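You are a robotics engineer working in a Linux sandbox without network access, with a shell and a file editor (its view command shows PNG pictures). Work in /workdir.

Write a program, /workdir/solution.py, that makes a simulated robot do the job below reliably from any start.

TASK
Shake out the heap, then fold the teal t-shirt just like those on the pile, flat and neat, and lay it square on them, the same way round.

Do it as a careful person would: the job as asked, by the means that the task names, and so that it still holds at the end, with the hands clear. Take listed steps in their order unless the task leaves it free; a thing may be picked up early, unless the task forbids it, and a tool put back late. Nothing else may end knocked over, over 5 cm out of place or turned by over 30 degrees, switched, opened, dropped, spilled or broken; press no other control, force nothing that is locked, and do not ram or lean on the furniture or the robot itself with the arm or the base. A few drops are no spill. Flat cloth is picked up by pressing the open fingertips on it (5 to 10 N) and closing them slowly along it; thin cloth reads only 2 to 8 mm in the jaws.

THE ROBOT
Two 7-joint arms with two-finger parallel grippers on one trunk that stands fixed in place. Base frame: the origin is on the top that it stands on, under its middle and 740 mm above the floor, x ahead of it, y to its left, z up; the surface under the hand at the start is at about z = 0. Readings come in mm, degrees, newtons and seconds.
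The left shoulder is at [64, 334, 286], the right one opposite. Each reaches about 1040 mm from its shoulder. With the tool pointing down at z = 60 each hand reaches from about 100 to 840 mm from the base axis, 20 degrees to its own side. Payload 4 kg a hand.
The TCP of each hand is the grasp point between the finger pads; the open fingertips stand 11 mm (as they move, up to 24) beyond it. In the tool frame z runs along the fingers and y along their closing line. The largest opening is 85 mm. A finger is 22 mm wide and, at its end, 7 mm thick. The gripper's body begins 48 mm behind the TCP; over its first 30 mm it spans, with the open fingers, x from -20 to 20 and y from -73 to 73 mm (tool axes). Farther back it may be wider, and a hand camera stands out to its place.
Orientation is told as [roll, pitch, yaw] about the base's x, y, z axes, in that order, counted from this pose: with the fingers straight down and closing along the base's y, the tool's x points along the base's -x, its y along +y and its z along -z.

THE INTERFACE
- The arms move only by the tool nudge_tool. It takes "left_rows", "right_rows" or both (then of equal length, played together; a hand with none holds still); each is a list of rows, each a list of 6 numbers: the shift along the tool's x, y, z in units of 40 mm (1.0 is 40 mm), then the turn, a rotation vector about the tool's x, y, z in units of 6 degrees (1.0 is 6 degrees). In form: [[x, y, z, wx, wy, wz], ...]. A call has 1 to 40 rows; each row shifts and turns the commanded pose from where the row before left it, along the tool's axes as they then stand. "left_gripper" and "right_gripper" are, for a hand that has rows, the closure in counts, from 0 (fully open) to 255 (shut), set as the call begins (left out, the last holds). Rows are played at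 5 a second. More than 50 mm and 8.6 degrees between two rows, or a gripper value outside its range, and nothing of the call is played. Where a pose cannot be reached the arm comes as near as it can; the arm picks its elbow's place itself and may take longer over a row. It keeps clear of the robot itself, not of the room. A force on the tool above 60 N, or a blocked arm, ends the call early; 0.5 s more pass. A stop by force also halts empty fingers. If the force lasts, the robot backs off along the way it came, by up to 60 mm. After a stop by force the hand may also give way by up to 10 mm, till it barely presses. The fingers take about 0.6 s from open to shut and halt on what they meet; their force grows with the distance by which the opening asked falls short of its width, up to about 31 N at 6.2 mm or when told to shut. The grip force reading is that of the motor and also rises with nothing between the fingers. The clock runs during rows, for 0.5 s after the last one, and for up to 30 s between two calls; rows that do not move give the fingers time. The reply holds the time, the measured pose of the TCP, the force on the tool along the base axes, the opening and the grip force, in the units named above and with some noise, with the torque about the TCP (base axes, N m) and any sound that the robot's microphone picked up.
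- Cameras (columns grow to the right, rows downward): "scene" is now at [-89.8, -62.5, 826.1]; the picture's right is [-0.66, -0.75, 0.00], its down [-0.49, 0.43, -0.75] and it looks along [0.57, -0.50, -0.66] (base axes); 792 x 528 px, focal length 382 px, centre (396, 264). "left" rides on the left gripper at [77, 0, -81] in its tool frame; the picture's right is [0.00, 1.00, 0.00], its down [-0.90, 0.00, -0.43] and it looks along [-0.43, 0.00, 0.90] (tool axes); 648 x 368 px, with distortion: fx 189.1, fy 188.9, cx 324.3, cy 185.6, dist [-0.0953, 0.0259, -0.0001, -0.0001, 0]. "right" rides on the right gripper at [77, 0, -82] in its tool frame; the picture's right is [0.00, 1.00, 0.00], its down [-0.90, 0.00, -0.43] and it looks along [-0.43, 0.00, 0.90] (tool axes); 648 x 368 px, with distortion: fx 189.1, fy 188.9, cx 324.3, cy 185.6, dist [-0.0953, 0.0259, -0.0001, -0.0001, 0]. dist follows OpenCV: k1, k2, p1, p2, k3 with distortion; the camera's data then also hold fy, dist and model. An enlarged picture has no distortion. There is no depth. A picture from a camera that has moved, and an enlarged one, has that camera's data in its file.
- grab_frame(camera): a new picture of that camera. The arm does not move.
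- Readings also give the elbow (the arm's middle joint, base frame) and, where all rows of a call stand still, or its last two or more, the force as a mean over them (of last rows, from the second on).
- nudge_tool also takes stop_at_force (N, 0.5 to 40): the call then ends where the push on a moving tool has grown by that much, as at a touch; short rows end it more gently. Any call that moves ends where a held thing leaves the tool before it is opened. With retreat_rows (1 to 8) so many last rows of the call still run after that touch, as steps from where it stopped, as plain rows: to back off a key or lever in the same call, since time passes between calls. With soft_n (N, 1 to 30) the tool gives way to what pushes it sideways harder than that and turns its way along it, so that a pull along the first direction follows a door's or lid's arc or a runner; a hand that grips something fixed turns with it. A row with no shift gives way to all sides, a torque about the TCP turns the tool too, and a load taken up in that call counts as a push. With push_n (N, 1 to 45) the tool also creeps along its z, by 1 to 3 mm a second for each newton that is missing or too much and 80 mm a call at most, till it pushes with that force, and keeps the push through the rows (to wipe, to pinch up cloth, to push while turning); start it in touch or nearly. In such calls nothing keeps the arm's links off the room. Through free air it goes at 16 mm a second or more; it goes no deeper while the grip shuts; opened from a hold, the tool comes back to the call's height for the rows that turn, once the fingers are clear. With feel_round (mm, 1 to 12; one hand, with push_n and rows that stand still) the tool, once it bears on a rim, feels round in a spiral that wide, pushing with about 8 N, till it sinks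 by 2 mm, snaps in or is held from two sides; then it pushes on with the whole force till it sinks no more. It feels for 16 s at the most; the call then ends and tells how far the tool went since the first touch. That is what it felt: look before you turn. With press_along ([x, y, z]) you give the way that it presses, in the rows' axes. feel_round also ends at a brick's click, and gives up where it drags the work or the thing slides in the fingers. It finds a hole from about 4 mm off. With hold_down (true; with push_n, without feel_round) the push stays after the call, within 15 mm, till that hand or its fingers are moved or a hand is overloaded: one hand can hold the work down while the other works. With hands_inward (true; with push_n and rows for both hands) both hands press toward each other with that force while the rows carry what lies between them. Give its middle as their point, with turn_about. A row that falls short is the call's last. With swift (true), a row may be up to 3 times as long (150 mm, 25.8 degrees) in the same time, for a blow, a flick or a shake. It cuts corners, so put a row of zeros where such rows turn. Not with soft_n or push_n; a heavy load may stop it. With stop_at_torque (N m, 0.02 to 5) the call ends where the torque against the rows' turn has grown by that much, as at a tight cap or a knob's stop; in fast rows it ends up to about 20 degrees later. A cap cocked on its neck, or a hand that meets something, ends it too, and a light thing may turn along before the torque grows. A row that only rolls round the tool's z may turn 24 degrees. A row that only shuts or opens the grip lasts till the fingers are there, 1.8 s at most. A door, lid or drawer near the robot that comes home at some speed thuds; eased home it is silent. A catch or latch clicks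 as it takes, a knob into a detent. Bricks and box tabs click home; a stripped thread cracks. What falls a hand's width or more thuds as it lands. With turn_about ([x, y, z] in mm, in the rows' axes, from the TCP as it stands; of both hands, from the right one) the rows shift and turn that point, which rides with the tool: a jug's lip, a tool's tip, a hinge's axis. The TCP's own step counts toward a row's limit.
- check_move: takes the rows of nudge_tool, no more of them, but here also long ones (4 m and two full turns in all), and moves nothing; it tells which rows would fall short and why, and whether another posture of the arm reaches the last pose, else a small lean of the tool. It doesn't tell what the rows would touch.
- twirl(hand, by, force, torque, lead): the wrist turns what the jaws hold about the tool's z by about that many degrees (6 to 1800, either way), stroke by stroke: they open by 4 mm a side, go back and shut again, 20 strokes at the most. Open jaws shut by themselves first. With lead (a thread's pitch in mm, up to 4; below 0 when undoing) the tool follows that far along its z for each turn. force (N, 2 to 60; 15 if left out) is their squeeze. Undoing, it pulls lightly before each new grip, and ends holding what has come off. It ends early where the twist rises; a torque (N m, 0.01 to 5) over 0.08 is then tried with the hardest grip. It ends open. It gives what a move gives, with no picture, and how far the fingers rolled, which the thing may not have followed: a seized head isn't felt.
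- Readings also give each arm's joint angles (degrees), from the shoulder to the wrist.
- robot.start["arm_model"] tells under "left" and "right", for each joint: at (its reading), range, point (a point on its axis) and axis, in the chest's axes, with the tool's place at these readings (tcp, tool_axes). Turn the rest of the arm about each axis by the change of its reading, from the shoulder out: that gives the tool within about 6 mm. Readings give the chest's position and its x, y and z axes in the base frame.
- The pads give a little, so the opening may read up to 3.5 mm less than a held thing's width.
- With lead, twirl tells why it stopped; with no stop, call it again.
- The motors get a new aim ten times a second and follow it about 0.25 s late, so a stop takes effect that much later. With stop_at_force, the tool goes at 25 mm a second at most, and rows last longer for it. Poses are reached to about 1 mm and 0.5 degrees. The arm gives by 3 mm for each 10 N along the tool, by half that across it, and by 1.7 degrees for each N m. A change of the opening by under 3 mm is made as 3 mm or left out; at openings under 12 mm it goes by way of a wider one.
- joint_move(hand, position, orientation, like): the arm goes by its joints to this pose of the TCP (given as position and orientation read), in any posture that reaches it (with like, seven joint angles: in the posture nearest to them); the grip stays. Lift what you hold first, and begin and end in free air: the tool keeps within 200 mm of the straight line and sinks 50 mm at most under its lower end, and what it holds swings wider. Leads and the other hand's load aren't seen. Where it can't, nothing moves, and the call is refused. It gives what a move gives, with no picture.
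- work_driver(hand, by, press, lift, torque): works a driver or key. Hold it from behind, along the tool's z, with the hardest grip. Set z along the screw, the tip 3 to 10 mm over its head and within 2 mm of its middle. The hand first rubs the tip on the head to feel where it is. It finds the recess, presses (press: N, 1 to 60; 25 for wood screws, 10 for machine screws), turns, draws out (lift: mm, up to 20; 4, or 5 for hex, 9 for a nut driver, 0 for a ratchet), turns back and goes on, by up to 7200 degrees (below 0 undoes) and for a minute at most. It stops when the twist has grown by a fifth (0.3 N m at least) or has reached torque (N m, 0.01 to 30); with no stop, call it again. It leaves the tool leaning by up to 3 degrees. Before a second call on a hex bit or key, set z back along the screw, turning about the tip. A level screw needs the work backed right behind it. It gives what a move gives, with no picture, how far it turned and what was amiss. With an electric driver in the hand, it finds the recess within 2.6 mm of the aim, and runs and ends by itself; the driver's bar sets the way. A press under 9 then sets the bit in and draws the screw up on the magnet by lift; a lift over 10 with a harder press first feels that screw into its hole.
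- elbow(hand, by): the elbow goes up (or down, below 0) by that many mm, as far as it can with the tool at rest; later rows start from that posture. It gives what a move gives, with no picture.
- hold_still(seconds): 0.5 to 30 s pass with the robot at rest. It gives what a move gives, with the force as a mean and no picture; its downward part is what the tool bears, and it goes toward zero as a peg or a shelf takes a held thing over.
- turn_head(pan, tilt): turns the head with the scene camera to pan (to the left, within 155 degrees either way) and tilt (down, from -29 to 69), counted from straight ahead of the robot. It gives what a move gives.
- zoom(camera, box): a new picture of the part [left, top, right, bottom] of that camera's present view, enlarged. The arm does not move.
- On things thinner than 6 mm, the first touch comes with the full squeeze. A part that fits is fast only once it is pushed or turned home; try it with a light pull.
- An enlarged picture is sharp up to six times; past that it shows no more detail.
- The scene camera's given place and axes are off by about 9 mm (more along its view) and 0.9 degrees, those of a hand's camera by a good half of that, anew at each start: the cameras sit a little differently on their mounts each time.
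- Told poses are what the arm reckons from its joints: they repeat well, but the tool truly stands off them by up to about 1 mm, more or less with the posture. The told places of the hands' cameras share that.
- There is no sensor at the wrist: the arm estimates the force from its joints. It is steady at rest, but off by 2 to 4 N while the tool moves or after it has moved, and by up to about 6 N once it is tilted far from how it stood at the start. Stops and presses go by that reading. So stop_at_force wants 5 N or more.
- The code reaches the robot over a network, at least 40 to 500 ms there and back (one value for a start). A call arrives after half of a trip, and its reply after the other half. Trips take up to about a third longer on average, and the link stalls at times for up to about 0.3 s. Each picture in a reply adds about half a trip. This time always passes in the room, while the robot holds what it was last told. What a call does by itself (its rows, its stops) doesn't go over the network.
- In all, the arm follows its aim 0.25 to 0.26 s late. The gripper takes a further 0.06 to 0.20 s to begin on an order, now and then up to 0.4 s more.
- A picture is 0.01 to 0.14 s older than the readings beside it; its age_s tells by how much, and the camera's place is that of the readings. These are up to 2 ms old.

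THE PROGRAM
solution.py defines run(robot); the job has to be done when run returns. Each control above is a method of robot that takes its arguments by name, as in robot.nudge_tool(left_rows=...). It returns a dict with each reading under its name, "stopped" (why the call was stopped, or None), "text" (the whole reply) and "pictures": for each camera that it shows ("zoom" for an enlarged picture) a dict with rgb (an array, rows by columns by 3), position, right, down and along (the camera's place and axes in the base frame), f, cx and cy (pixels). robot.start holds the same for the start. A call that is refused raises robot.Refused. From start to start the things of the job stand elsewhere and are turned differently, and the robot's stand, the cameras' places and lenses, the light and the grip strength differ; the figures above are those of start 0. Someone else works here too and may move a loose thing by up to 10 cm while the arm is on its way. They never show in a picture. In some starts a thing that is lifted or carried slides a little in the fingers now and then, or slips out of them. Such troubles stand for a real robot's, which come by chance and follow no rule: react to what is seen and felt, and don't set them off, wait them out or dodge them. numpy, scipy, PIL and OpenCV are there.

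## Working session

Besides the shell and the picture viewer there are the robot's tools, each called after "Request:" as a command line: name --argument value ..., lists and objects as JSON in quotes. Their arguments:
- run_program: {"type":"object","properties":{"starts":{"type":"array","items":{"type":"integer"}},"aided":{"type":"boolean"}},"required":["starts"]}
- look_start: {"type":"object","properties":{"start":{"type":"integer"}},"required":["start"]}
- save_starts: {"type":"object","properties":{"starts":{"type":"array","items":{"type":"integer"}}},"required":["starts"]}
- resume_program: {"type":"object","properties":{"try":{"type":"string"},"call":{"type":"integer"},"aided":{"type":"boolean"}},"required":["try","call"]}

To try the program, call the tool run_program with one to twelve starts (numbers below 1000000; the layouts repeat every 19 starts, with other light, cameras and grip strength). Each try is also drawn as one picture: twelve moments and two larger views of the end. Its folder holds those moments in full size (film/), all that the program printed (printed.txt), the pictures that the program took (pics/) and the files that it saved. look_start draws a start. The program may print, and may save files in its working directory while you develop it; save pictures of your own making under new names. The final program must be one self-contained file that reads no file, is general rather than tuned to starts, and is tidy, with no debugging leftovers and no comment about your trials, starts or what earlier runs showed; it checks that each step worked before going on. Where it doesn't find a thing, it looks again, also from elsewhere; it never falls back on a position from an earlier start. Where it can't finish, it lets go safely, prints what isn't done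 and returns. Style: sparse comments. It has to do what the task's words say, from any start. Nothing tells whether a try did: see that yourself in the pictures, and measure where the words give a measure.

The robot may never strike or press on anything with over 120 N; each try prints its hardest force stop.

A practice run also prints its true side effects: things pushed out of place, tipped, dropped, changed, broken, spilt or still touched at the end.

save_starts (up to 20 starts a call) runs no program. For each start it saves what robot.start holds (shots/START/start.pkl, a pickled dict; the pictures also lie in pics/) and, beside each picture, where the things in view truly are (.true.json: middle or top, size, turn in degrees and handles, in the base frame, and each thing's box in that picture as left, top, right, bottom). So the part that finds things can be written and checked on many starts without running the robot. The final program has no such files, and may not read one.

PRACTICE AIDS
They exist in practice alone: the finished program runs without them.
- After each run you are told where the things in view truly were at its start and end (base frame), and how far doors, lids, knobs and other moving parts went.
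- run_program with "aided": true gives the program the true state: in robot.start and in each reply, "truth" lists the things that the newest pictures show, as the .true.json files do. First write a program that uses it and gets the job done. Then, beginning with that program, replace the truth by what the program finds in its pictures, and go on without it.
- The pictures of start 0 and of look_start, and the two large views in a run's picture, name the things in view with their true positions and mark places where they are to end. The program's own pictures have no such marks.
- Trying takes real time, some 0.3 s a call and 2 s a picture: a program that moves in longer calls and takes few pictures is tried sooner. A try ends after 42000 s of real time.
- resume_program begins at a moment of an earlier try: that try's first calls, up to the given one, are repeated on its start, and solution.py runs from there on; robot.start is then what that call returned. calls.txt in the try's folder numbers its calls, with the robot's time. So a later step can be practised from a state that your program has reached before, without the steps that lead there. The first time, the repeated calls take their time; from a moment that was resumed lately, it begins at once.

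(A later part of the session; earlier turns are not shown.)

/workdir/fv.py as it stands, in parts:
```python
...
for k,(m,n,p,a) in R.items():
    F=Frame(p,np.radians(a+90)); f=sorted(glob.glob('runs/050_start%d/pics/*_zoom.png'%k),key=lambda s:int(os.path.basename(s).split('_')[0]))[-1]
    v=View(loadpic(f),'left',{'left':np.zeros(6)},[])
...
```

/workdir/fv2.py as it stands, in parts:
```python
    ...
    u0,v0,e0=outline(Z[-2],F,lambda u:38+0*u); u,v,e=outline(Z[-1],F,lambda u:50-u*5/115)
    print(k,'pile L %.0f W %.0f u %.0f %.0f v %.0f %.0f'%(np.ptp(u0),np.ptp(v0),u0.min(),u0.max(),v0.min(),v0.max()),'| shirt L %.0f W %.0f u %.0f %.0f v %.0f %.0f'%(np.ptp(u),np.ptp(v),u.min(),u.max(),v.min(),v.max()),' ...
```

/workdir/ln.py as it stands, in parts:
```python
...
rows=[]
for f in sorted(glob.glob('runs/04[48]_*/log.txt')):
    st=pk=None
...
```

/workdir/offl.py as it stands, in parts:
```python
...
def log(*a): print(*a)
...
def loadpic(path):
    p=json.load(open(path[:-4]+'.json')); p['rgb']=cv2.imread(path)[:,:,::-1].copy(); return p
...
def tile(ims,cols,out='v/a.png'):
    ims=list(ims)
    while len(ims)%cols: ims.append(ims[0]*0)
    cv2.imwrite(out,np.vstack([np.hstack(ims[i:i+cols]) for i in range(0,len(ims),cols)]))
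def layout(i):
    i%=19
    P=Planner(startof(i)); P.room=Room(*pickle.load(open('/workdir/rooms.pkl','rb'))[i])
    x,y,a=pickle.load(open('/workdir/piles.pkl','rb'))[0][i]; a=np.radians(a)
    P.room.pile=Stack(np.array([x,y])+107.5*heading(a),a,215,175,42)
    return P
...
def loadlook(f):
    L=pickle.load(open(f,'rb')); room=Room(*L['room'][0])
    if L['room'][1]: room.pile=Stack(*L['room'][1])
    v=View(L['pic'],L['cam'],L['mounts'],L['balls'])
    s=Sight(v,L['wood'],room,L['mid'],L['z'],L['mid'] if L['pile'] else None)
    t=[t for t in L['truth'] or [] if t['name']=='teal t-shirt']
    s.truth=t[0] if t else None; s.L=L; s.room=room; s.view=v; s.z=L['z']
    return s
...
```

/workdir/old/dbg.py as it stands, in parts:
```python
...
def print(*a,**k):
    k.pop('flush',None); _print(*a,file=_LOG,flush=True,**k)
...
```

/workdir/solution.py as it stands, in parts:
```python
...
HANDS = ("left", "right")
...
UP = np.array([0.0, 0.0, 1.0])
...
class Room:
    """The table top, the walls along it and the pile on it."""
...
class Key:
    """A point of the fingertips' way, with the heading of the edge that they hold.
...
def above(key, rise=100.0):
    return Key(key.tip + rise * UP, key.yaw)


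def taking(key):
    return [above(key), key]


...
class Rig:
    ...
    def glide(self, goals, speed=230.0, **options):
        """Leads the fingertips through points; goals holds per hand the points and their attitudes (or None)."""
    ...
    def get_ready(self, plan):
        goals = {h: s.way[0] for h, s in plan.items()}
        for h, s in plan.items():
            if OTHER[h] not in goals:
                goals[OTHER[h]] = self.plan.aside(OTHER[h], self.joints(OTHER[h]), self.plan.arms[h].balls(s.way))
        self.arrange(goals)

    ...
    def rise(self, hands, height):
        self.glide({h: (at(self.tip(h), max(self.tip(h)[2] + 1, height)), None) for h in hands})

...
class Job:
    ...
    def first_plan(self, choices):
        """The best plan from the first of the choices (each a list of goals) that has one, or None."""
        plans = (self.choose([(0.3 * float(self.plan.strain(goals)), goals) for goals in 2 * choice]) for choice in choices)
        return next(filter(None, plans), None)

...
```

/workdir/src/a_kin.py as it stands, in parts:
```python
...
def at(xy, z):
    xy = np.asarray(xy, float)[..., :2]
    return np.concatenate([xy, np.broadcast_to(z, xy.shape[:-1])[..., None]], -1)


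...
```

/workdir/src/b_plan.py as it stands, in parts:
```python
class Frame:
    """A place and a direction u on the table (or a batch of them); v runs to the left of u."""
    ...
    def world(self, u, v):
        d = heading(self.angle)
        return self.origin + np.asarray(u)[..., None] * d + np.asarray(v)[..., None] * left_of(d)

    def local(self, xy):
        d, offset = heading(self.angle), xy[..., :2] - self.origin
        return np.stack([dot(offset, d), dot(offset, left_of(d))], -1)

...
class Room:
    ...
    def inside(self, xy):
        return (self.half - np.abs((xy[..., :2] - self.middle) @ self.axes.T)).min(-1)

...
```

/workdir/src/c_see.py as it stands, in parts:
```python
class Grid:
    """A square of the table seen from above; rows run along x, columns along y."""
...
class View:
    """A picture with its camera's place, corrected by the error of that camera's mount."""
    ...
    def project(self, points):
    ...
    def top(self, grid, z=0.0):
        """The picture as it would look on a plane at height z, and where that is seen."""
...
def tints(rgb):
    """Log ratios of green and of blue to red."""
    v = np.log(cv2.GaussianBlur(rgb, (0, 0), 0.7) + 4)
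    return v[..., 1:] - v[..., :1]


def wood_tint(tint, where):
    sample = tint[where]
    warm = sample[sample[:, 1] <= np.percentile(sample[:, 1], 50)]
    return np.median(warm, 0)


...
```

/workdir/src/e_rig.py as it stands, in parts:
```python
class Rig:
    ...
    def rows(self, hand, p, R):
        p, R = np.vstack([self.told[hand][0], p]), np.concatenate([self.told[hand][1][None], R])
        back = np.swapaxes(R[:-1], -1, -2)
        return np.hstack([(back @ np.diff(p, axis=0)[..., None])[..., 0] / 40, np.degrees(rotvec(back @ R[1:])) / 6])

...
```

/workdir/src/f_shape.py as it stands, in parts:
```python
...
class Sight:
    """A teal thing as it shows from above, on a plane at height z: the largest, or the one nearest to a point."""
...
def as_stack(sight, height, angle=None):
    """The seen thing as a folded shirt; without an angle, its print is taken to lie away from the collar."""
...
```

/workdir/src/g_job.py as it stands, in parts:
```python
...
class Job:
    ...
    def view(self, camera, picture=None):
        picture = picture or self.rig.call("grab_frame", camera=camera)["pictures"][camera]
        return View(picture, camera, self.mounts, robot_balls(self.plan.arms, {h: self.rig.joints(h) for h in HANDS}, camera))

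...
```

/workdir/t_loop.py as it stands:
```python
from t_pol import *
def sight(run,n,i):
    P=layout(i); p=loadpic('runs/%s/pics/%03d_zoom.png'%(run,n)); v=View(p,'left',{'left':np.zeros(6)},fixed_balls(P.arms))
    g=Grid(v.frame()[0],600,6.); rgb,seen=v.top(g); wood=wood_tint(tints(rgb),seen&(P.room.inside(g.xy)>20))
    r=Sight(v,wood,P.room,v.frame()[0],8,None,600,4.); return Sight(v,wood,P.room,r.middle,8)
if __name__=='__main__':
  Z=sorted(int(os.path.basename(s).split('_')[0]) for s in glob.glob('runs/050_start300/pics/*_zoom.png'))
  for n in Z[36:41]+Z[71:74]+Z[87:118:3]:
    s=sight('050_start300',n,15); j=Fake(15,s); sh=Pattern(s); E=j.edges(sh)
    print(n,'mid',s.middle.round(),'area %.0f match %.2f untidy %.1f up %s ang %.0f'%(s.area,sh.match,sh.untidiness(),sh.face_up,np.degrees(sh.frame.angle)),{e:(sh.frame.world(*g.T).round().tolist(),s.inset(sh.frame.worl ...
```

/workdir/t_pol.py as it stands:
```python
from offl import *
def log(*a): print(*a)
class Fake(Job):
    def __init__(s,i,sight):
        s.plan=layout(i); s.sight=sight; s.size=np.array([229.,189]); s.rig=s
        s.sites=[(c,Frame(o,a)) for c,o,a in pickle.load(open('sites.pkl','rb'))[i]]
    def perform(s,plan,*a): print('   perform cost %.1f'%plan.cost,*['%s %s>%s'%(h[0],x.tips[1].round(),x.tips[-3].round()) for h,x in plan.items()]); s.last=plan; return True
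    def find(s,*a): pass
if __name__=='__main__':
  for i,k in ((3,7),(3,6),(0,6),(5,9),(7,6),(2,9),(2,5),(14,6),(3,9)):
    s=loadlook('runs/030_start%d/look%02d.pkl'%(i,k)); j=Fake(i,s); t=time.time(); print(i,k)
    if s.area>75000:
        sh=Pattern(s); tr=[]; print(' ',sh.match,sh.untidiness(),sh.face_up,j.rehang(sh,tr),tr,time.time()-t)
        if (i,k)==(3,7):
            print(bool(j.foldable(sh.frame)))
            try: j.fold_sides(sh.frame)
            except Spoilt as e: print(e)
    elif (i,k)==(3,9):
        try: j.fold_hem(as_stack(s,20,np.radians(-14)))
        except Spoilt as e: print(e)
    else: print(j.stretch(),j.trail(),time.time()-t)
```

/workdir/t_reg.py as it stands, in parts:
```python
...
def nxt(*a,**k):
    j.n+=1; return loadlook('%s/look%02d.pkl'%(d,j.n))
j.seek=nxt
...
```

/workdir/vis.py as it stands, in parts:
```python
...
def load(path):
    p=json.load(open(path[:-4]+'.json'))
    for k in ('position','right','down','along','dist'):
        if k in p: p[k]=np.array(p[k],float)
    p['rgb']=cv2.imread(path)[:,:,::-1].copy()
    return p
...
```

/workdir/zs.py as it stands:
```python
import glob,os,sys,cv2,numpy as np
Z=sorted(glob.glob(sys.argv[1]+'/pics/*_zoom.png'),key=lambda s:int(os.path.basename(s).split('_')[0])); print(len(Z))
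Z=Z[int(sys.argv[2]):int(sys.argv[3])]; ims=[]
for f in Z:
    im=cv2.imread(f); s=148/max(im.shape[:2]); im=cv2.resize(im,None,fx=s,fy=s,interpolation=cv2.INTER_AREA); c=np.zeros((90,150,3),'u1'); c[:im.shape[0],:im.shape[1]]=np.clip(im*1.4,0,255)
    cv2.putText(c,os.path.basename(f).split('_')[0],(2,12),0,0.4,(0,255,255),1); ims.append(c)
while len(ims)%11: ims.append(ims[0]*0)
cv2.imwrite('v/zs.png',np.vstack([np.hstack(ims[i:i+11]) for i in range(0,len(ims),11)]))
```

View /workdir/v/zs.png

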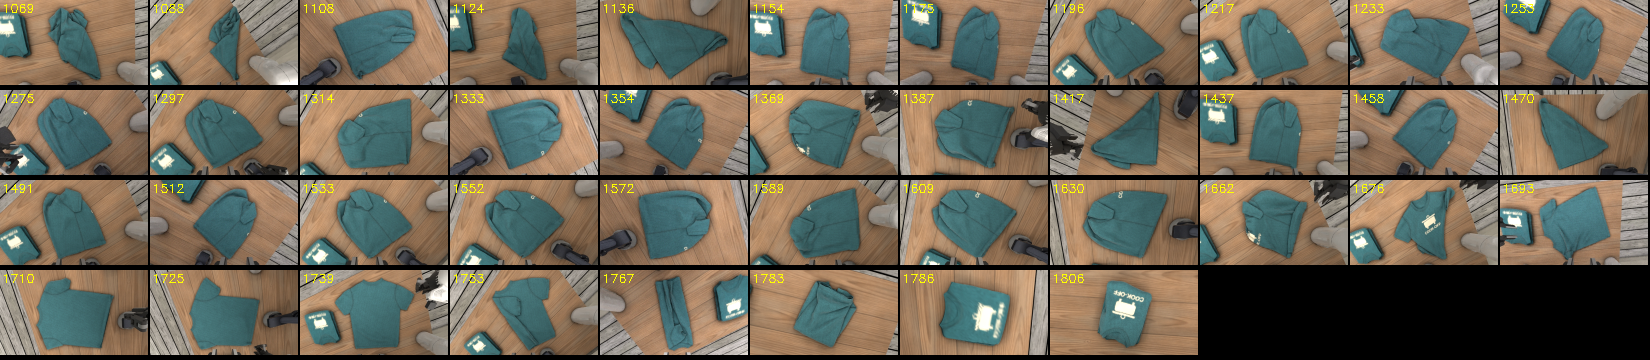

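```bash
cd /workdir; python3 zs.py runs/050_start304 5 148; cp v/zs.png v/zs304.png; python3 zs.py runs/050_start302 5 140; cp v/zs.png v/zs302.png
```

```text
135
100
```

View /workdir/v/zs304.png

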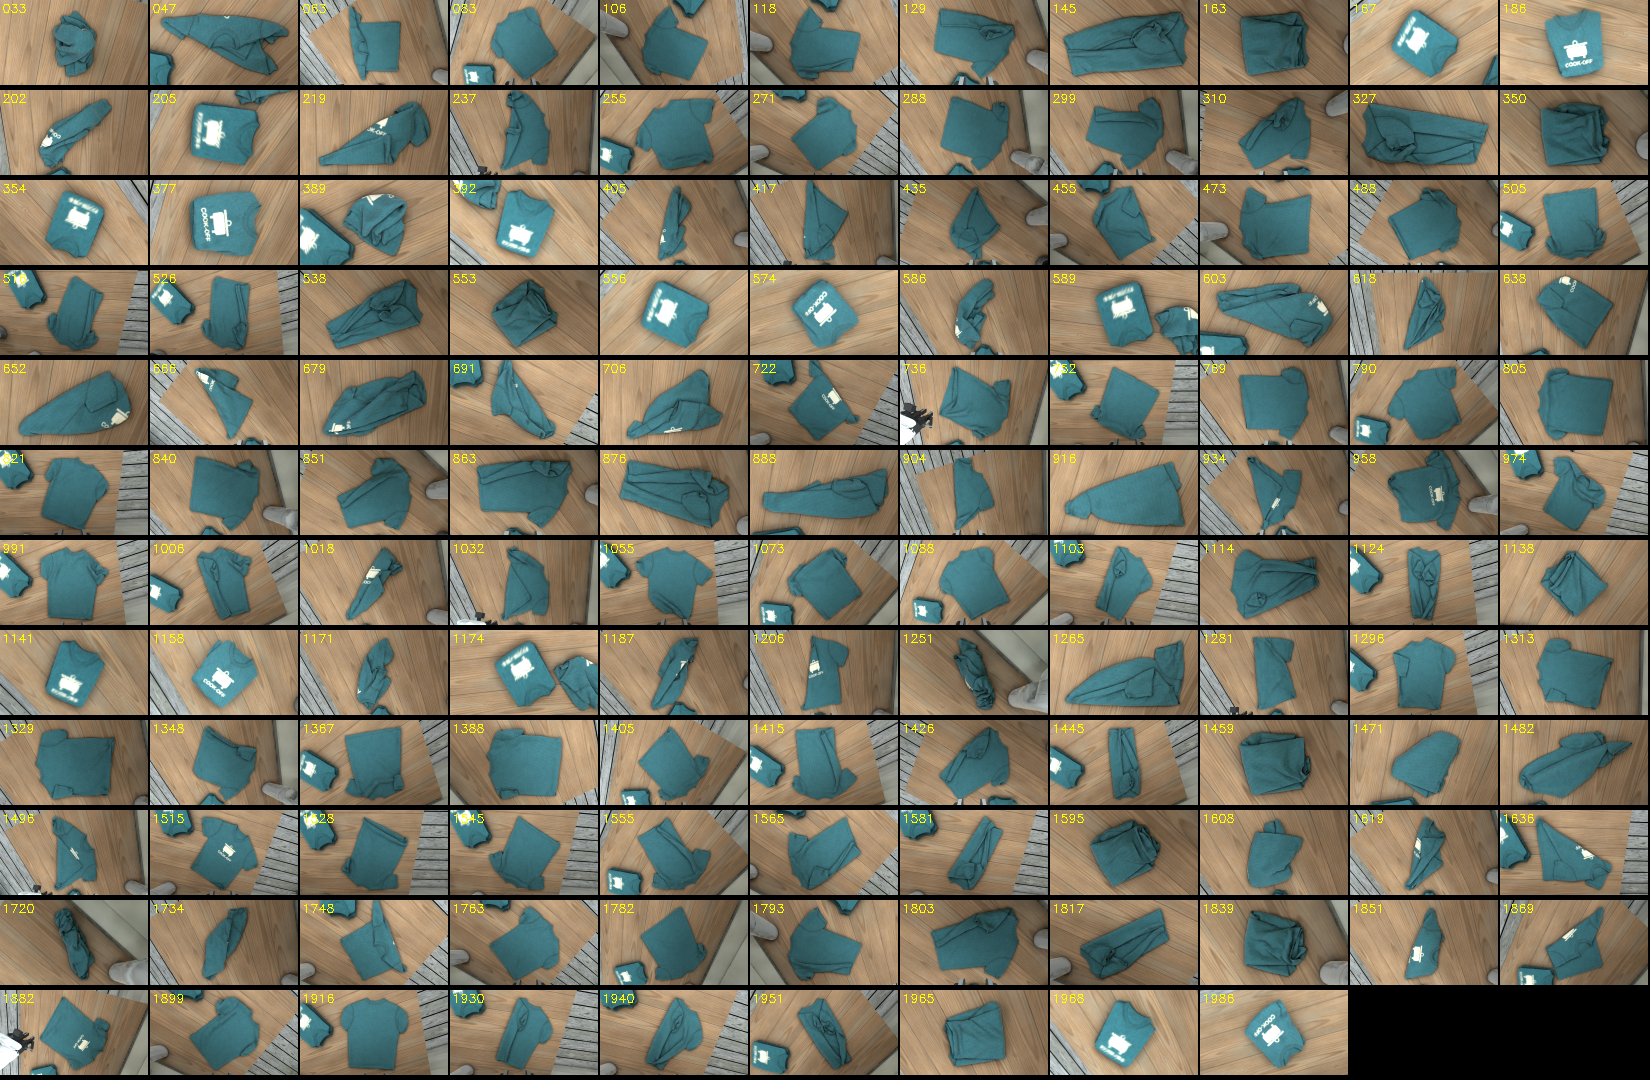

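View /workdir/v/zs302.png

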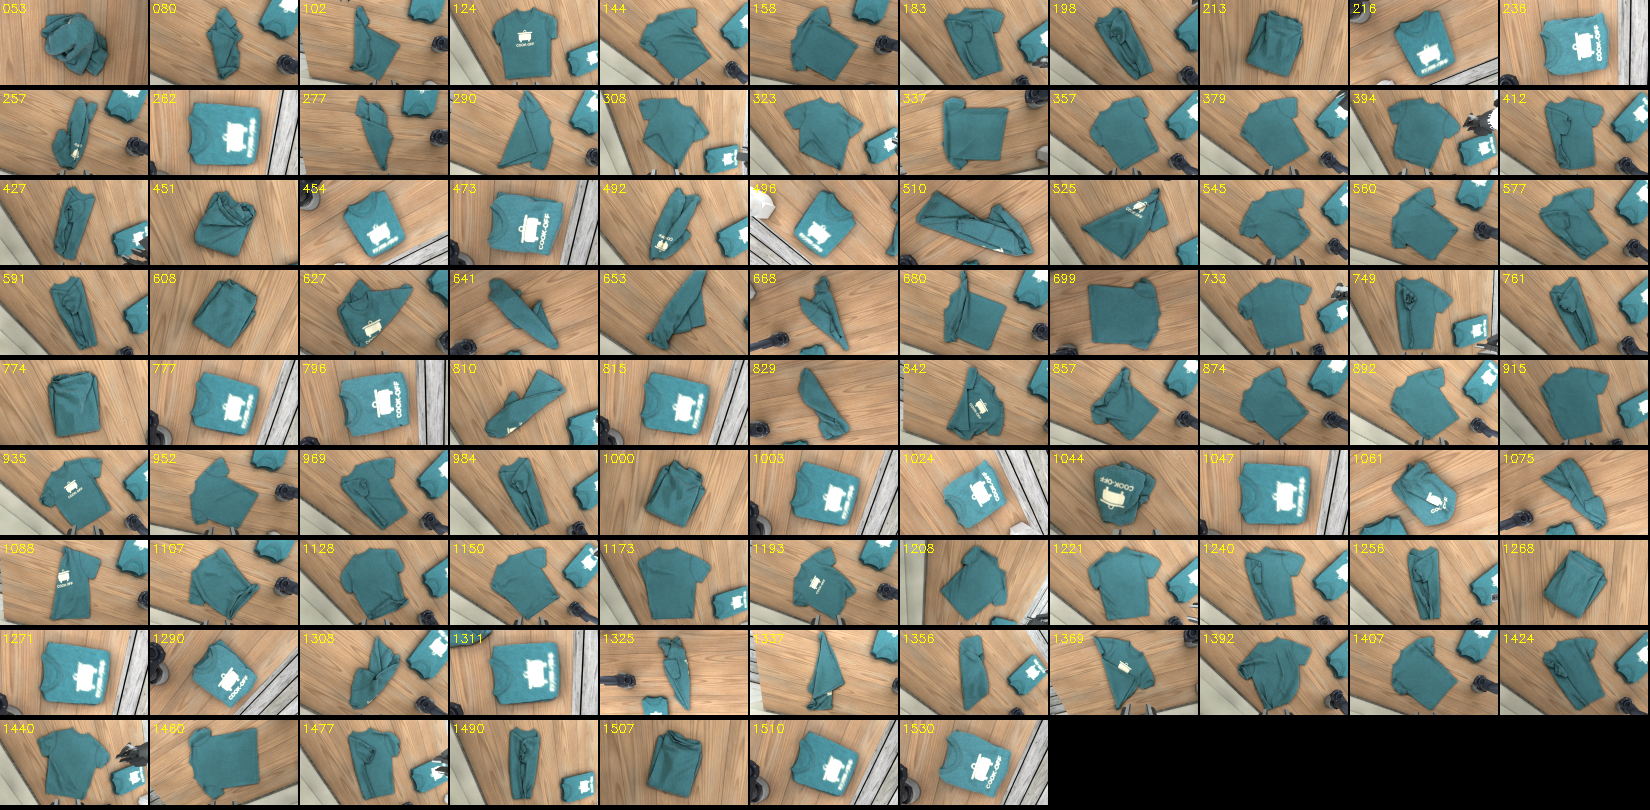

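```bash
cd /workdir; cat > rj.py <<'EOF'
from t_loop import *
def S(run,n,i,z):
    P=layout(i); v=View(loadpic('runs/%s/pics/%03d_zoom.png'%(run,n)),'left',{'left':np.zeros(6)},[]); m=P.room.pile.middle
    g=Grid(m,400,4.); rgb,seen=v.top(g); t=tints(rgb); wood=wood_tint(t,seen&(P.room.inside(g.xy)>20)&(t[...,1]<-0.1))
    return Sight(v,wood,P.room,m,z,m),v,P
ims=[]
for k,a,b in ((302,216,236),(302,454,473),(302,777,796),(302,1003,1024),(302,1271,1290),(304,167,186),(304,354,377),(304,556,574),(304,1141,1158),(300,244,263),(300,436,457),(300,1021,1041)):
    run='050_start%d'%k; s,_,P=S(run,a,k,42); pile=as_stack(s,42); top,v,_=S(run,b,k,58); F=Frame(pile.middle,pile.angle)
    u,w=F.local(top.outline).T
    cams=[os.path.basename(glob.glob('runs/%s/pics/%03d_*.png'%(run,n-1))[0])[-9:-4] for n in (a,b)]
    print(k,b,cams,'pile %.0f %.0f L %.0f W %.0f u %.0f %.0f tips'%(pile.length,pile.width,np.ptp(u),np.ptp(w),u.min(),u.max()),[round(u[w*q>0].max()) for q in (1,-1)],'v %.0f %.0f'%(w.min(),w.max()))
    uu,vv=np.mgrid[170:-170:-0.85,170:-170:-0.85]; uv=v.project(at(F.world(uu,vv),55)).astype('f4'); rgb=cv2.remap(v.rgb,uv[...,0],uv[...,1],cv2.INTER_LINEAR)
    im=np.ascontiguousarray(np.clip(rgb*105/np.median(rgb[120:280,120:280].mean(-1)),0,255).astype('u1')[...,::-1]); cv2.putText(im,'%d %d'%(k,b),(4,18),0,0.6,(0,255,255),2)
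    cv2.rectangle(im,(97,74),(303,326),(0,255,255),1); ims.append(im)
tile(ims,4)
EOF
OMP_NUM_THREADS=1 python3 rj.py
```

```text
302 236 ['_left', '_left'] pile 216 175 L 226 W 181 u -122 104 tips [104, 100] v -96 86
302 473 ['_left', '_left'] pile 216 175 L 236 W 179 u -126 110 tips [110, 104] v -93 86
302 796 ['_left', '_left'] pile 216 176 L 224 W 182 u -122 102 tips [101, 102] v -88 94
302 1024 ['_left', '_left'] pile 216 175 L 224 W 186 u -125 99 tips [99, 97] v -96 90
302 1290 ['_left', '_left'] pile 216 175 L 234 W 182 u -126 108 tips [108, 106] v -83 99
304 186 ['_left', '_left'] pile 216 176 L 232 W 206 u -103 128 tips [128, 126] v -116 90
304 377 ['right', 'right'] pile 213 173 L 235 W 209 u -99 136 tips [136, 131] v -114 95
304 574 ['_left', '_left'] pile 216 176 L 231 W 211 u -108 123 tips [120, 123] v -109 102
304 1158 ['_left', '_left'] pile 217 176 L 241 W 210 u -118 123 tips [121, 123] v -101 109
300 263 ['_left', '_left'] pile 209 171 L 220 W 174 u -120 100 tips [100, 99] v -102 73
300 457 ['_left', '_left'] pile 212 171 L 230 W 174 u -115 115 tips [107, 115] v -94 80
300 1041 ['_left', '_left'] pile 210 170 L 225 W 185 u -117 108 tips [108, 97] v -92 93
```

View /workdir/v/a.png

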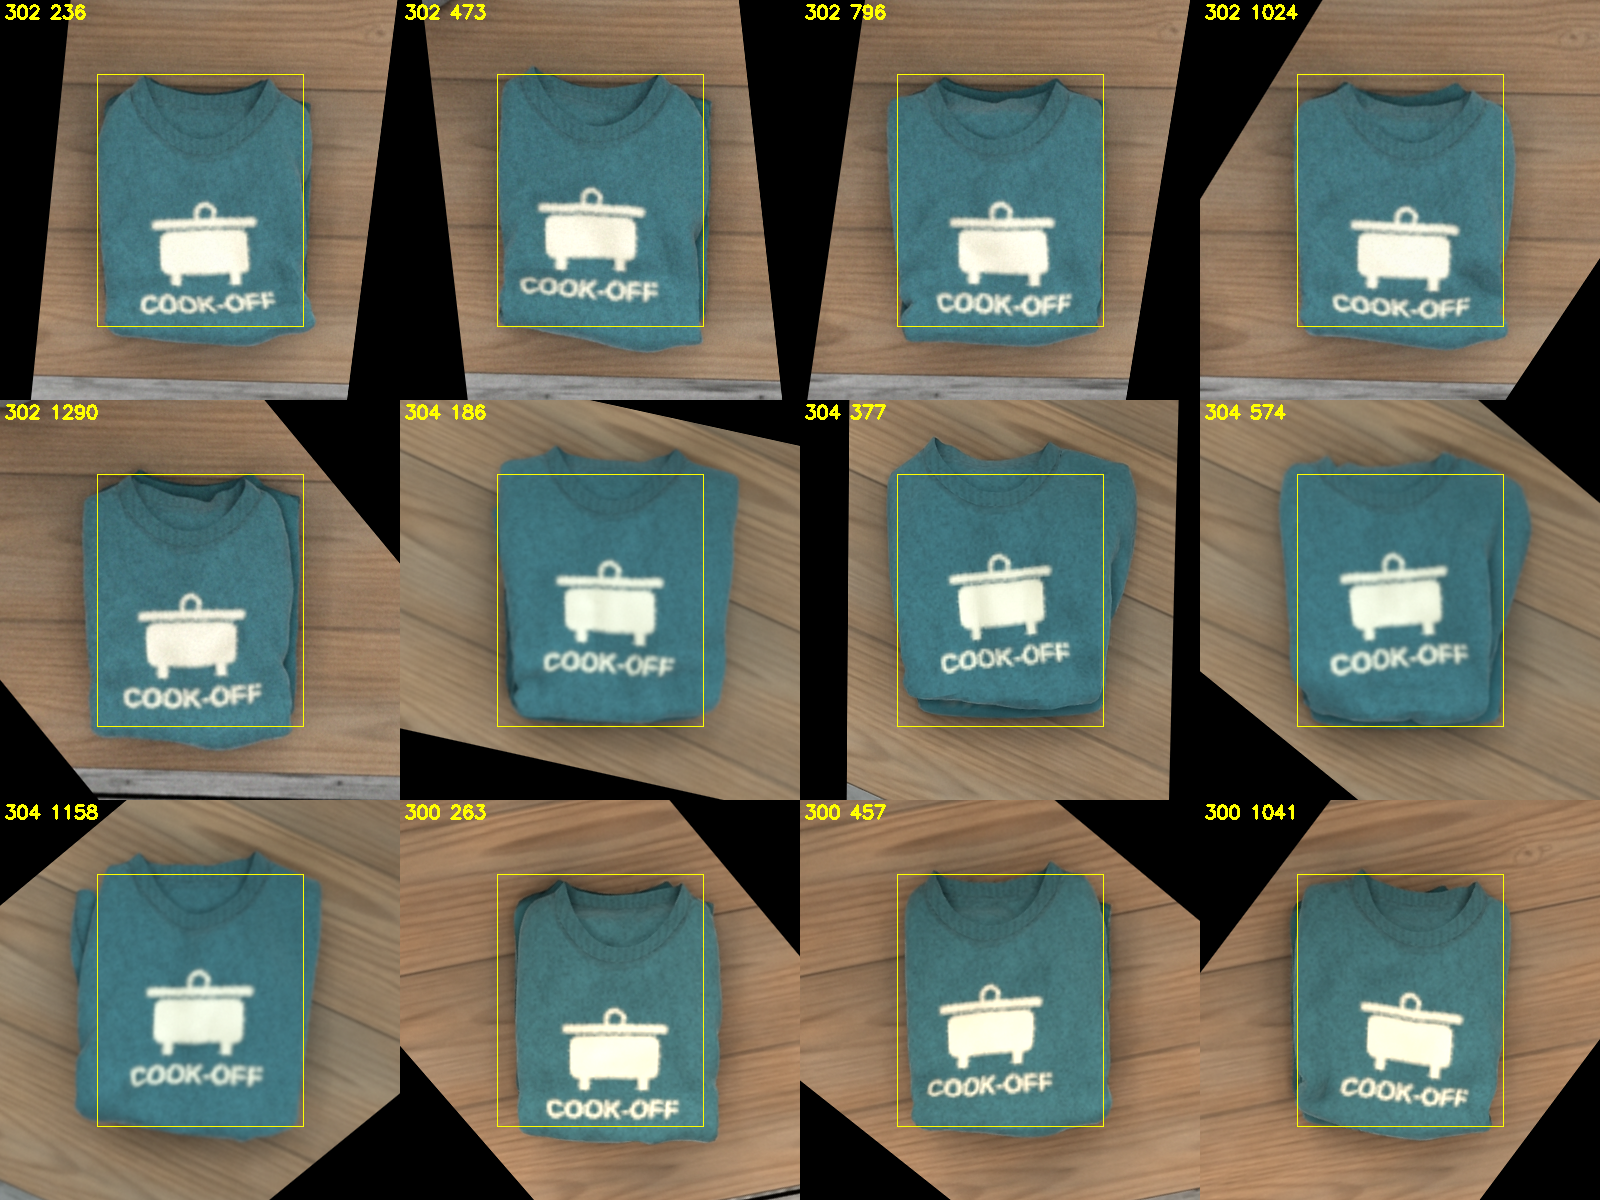

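```bash
cd /workdir; cat > wd.py <<'EOF'
from offl import *
ims=[];rows=[]
for f in sorted(glob.glob('runs/04[48]_*/log.txt')):
    d=os.path.dirname(f); sides=[]
    for l in open(f):
        w=l.replace('[',' ').replace(']',' ').split()
        if len(w)<3: continue
        if w[1]=='look': n=int(w[2])
        if w[1]=='side': sides=(sides if w[2]=='-1' else [])+[(float(w[7]),float(w[8]),int(w[10]))]
        if w[1]=='packet': pk=float(w[3])
        if w[1]=='final':
            s=loadlook('%s/look%02d.pkl'%(d,n)); p=s.room.pile; F=Frame(p.middle,p.angle); u,v=F.local(s.outline).T; iu=F.local(s.grid.xy[s.ink])[:,0]
            tips=np.mean([u[v*q>0].max() for q in (1,-1)]); knob=np.percentile(iu,99)
            W=[np.ptp(v[(u>a)&(u<a+50)]) for a in (-100,-25,50)]
            print(d[-3:],n,'got',[x[1] for x in sides],'moves',[x[2] for x in sides],'pk %.0f W %.0f'%(pk,np.ptp(v)),np.round(W),'tips %.0f  to print %.0f'%(tips-p.length/2,tips-knob))
            rows.append((sum(x[2] for x in sides),sum(x[1] for x in sides),pk,np.ptp(v),*W))
            uu,vv=np.mgrid[140:-30:-0.85,130:-130:-0.85]; uv=s.view.project(at(F.world(uu,vv),55)).astype('f4'); rgb=cv2.remap(s.view.rgb,uv[...,0],uv[...,1],cv2.INTER_LINEAR)
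            im=np.ascontiguousarray(np.clip(rgb*105/np.median(rgb[60:150,80:220].mean(-1)),0,255).astype('u1')[...,::-1]); cv2.putText(im,'%s %.0f %.0f'%(d[-3:],tips-p.length/2,tips-knob),(4,18),0,0.6,(0,255,255),2); ims.append((tips-knob,im))
tile([im for _,im in sorted(ims,key=lambda t:t[0])[:15]],5)
r=np.array(rows)
for k in (2,3,4): q=r[r[:,0]==k]; print(k,len(q),q.mean(0),q.std(0))
EOF
OMP_NUM_THREADS=1 python3 wd.py
```

```text
247 14 got [97.6, 96.0] moves [2, 1] pk 188 W 191 [186. 190. 191.] tips 9  to print 99
247 25 got [89.7, 92.7] moves [1, 2] pk 171 W 185 [182. 184. 183.] tips 4  to print 94
248 19 got [93.4, 88.6] moves [1, 1] pk 175 W 182 [174. 175. 179.] tips 9  to print 105
250 13 got [83.1, 84.3] moves [1, 1] pk 166 W 183 [167. 176. 183.] tips 4  to print 99
251 23 got [78.7, 91.4] moves [1, 1] pk 171 W 175 [173. 173. 171.] tips 10  to print 100
252 17 got [79.2, 94.8] moves [1, 1] pk 170 W 177 [172. 174. 176.] tips 5  to print 102
254 17 got [100.4, 82.5] moves [1, 1] pk 174 W 175 [172. 170. 172.] tips 0  to print 92
254 30 got [84.3, 94.8] moves [1, 1] pk 176 W 185 [176. 185. 182.] tips -1  to print 100
254 40 got [90.2, 94.3] moves [1, 1] pk 175 W 174 [172. 174. 172.] tips -0  to print 93
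254 51 got [94.7, 91.5] moves [1, 1] pk 180 W 199 [186. 195. 197.] tips 12  to print 103
254 66 got [96.1, 89.6] moves [1, 1] pk 176 W 176 [175. 172. 171.] tips 8  to print 95
256 14 got [87.7, 95.3] moves [1, 1] pk 180 W 181 [180. 177. 172.] tips 13  to print 94
257 28 got [83.0, 99.6] moves [1, 1] pk 178 W 182 [182. 179. 182.] tips 10  to print 101
261 15 got [85.9, 86.8] moves [1, 1] pk 168 W 191 [166. 181. 191.] tips 13  to print 97
261 33 got [90.3, 79.7] moves [1, 1] pk 175 W 184 [172. 181. 183.] tips 12  to print 102
262 17 got [94.1, 81.6] moves [1, 1] pk 170 W 176 [171. 173. 175.] tips 10  to print 102
263 16 got [88.6, 86.0] moves [1, 1] pk 170 W 211 [174. 195. 209.] tips 12  to print 100
263 31 got [86.6, 97.2] moves [1, 1] pk 183 W 199 [182. 192. 199.] tips 13  to print 107
263 42 got [85.9, 99.4] moves [1, 1] pk 184 W 189 [186. 183. 184.] tips 9  to print 101
264 15 got [76.5, 89.0] moves [2, 1] pk 173 W 203 [168. 190. 203.] tips 13  to print 98
264 28 got [87.1, 92.7] moves [1, 1] pk 179 W 189 [179. 188. 184.] tips 7  to print 106
249 27 got [80.8, 92.6] moves [1, 1] pk 173 W 177 [170. 173. 175.] tips 7  to print 95
253 25 got [88.3, 82.4] moves [1, 1] pk 170 W 183 [166. 180. 182.] tips 11  to print 101
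255 13 got [88.7, 81.4] moves [1, 1] pk 166 W 221 [177. 200. 221.] tips 13  to print 99
255 27 got [88.4, 89.6] moves [1, 1] pk 176 W 185 [168. 182. 184.] tips 8  to print 102
258 14 got [92.8, 81.7] moves [1, 1] pk 172 W 175 [170. 174. 173.] tips -1  to print 102
258 28 got [91.0, 84.6] moves [1, 1] pk 174 W 192 [167. 183. 191.] tips 10  to print 104
259 16 got [80.7, 95.0] moves [1, 1] pk 173 W 175 [174. 175. 172.] tips 9  to print 101
260 31 got [77.9, 95.9] moves [1, 1] pk 171 W 183 [179. 181. 179.] tips 4  to print 102
260 49 got [85.6, 83.5] moves [1, 1] pk 167 W 172 [168. 172. 171.] tips 6  to print 99
265 13 got [88.0, 91.4] moves [1, 1] pk 175 W 179 [179. 178. 176.] tips 9  to print 105
266 13 got [83.4, 100.1] moves [1, 2] pk 180 W 199 [195. 191. 183.] tips 0  to print 91
266 44 got [87.4, 88.3] moves [1, 1] pk 173 W 191 [169. 183. 185.] tips 6  to print 109
266 58 got [87.8, 95.6] moves [2, 1] pk 179 W 219 [187. 213. 218.] tips 5  to print 96
266 73 got [89.8, 97.1] moves [1, 2] pk 183 W 204 [193. 198. 202.] tips 4  to print 102
266 121 got [88.0, 89.2] moves [1, 2] pk 175 W 199 [184. 192. 197.] tips 8  to print 102
267 12 got [91.8, 86.7] moves [1, 1] pk 181 W 200 [187. 197. 197.] tips 12  to print 87
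267 42 got [89.6, 87.2] moves [1, 1] pk 177 W 205 [174. 191. 203.] tips 13  to print 99
267 60 got [89.1, 86.2] moves [1, 1] pk 170 W 180 [170. 180. 180.] tips 10  to print 105
270 15 got [87.5, 102.0] moves [1, 2] pk 181 W 195 [187. 192. 194.] tips 7  to print 106
271 20 got [88.1, 82.6] moves [1, 1] pk 165 W 172 [169. 172. 171.] tips -7  to print 101
271 33 got [81.3, 92.2] moves [1, 1] pk 168 W 189 [167. 179. 189.] tips 7  to print 111
271 49 got [85.8, 94.0] moves [1, 1] pk 174 W 176 [169. 174. 175.] tips 4  to print 105
280 13 got [95.1, 83.1] moves [2, 1] pk 170 W 177 [171. 176. 173.] tips 13  to print 105
280 36 got [98.1, 82.4] moves [1, 1] pk 173 W 180 [179. 178. 177.] tips 6  to print 92
2 36 [  2.  177.  173.6 185.1 173.9 180.3 182.9] [ 0.   5.2  4.6 11.3  5.9  7.9 11.7]
3 9 [  3.  182.2 177.7 196.6 183.8 191.8 193.7] [ 0.   7.7  5.6 11.3  8.5  9.3 12.7]
4 0 [nan nan nan nan nan nan nan] [nan nan nan nan nan nan nan]/workdir/wd.py:21: RuntimeWarning: Mean of empty slice.
  for k in (2,3,4): q=r[r[:,0]==k]; print(k,len(q),q.mean(0),q.std(0))
numpy/_core/_methods.py:136: RuntimeWarning: invalid value encountered in divide
  ret = um.true_divide(
numpy/_core/_methods.py:222: RuntimeWarning: Degrees of freedom <= 0 for slice
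  ret = _var(a, axis=axis, dtype=dtype, out=out, ddof=ddof,
numpy/_core/_methods.py:180: RuntimeWarning: invalid value encountered in divide
  arrmean = um.true_divide(arrmean, div, out=arrmean,
numpy/_core/_methods.py:211: RuntimeWarning: invalid value encountered in divide
  ret = um.true_divide(
```

View /workdir/v/a.png

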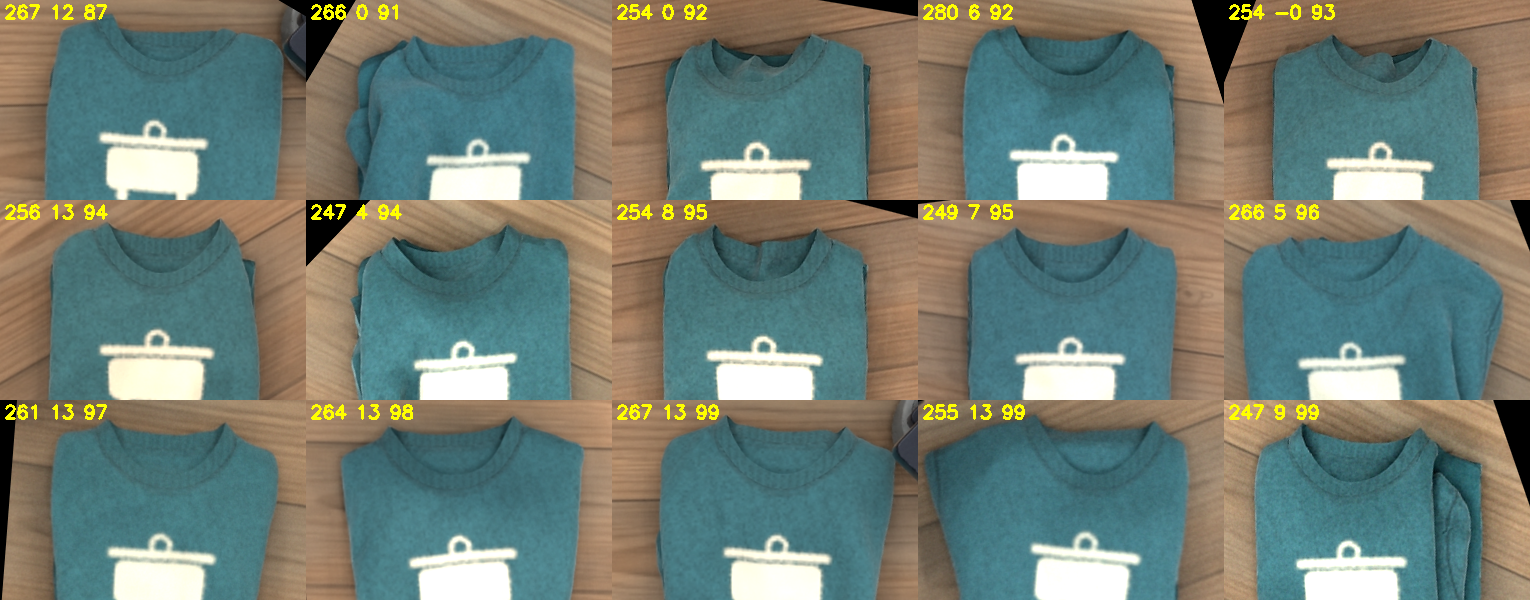

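```bash
cd /workdir; cp -r src old/src_candidate2; cat src/[a-y]_*.py > solution.py; cat >> solution.py <<'EOF'


def run(robot):
    import pickle
    S = pickle.load(open('/workdir/shots/15/start.pkl', 'rb'))
    robot.start = dict(robot.hold_still(seconds=0.5), arm_model=S['arm_model'])
    job = Job(robot); rig = job.rig; job.plan.room = Room(*pickle.load(open('/workdir/rooms.pkl', 'rb'))[15])
    for x, y, yaw in ((55, -45, 0), (55, -60, 0), (55, -75, 0), (55, -90, 0), (90, -45, 0), (110, 0, 1.57), (130, 0, 1.57), (0, -80, 0)):
        k = Key((x, y, 2), yaw, (25, 35, 9))
        plan = job.first_plan([[{h: taking(k) + [above(k)]} for h in HANDS]])
        if not plan:
            print(x, y, 'no plan'); continue
        rig.get_ready(plan); h = next(iter(plan))
        for z in (30, 0):
            ok = rig.glide({h: (plan[h].tips[1] + z * UP, plan[h].angles[1])}, 60.0, jaws=34)
            print(x, y, h, z, ok, np.degrees(plan[h].angles[1]).round(), rig.now[h + '_position'], rig.now[h + '_contact_force'], rig.now['stopped'], '' if ok else [l[:200] for l in rig.now['text'].split('\n') if not l.startswith(('left_', 'right_', 'chest', 'time', 'head'))])
            if not ok: break
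        rig.rise([h], 120)
    raise SystemError('probe only')
EOF
```

```text
(no output)
```

Request:
resume_program --try "050_start300" --call 2

```text
start 300: the program crashed; ended at 122 s after 51 calls; force stops 0; side effects: none; picture: runs/051_start300/film.png
truly, at the start (base frame, mm): teal t-shirt middle [245.0, -266.0, 32.0], its own corners (two of the hem, then the upper outer ends) [[325.0, -273.0, 1.0], [251.0, -269.0, 1.0], [214.0, -160.0, 1.0], [287.0, -350.0, 1.0]], the middle of its top edge [166.0, -229.0, 5.0], 21% lying open
truly, at the end (base frame, mm): teal t-shirt middle [245.0, -266.0, 32.0], its own corners (two of the hem, then the upper outer ends) [[325.0, -273.0, 1.0], [251.0, -269.0, 1.0], [214.0, -160.0, 1.0], [287.0, -350.0, 1.0]], the middle of its top edge [166.0, -229.0, 5.0], 21% lying open
55 -45 left 30 False [176.  -9.   0.] [54.6, -44.8, 76.1] [1.0, 1.3, 1.7] stopped in row 6 (left hand): the arm was blocked (arm near the robot's body); the commanded pose is now the measured one ["left joints allow a turn about the tool's z of: [180.0, -130.0]", 'stops so far: 1', "stopped in row 6 (left hand): the arm was blocked (arm near the robot's body); the commanded pose is now the measured one"]
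55 -60 left 30 True [174.  -8.  -1.] [54.5, -60.0, 58.5] [0.7, -0.6, 1.2] None 
55 -60 left 0 True [174.  -8.  -1.] [54.5, -59.9, 28.1] [0.5, 0.6, 1.3] None 
55 -75 left 30 True [175.  -6.  -1.] [54.7, -74.7, 57.5] [1.3, -0.4, 1.2] None 
55 -75 left 0 True [175.  -6.  -1.] [54.8, -75.2, 27.3] [0.3, -0.4, 0.9] None 
55 -90 left 30 True [179.  -3.  -0.] [54.9, -89.4, 56.8] [1.4, -0.5, 1.7] None 
55 -90 left 0 True [179.  -3.  -0.] [54.7, -89.3, 27.1] [0.2, 0.4, 1.7] None 
90 -45 left 30 True [180.   1.   0.] [90.1, -44.7, 56.1] [1.0, 0.6, 1.8] None 
90 -45 left 0 True [180.   1.   0.] [90.5, -44.7, 25.5] [1.1, 0.6, 2.4] None 
110 0 right 30 True [269.   0.  -1.] [111.1, -0.6, 56.5] [0.2, 1.8, -0.2] None 
110 0 right 0 True [269.   0.  -1.] [110.3, 0.4, 26.1] [1.5, 0.7, -0.8] None 
130 0 right 30 True [270.   0.   0.] [130.4, -0.1, 55.6] [3.2, 1.7, -0.5] None 
130 0 right 0 True [270.   0.   0.] [130.2, -0.2, 25.7] [0.7, -0.4, -1.1] None 
0 -80 left 30 True [163. -29.  -5.] [3.6, -82.6, 62.2] [0.6, -0.2, 1.3] None 
0 -80 left 0 False [163. -29.  -5.] [3.7, -82.9, 62.6] [0.6, -0.1, 1.3] None ["left hand out of reach, approached as far as the arm can: row 1 (row 1: the arm would meet the robot's body; short by 10.0 mm and 0.0 degrees)", "left joints allow a turn about the tool's z of: [10.0, -20.0]", 'stops so far: 1']
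Traceback (most recent call last):
  File "solution.py", line 1960, in run
    raise SystemError('probe only')
SystemError: probe only
```

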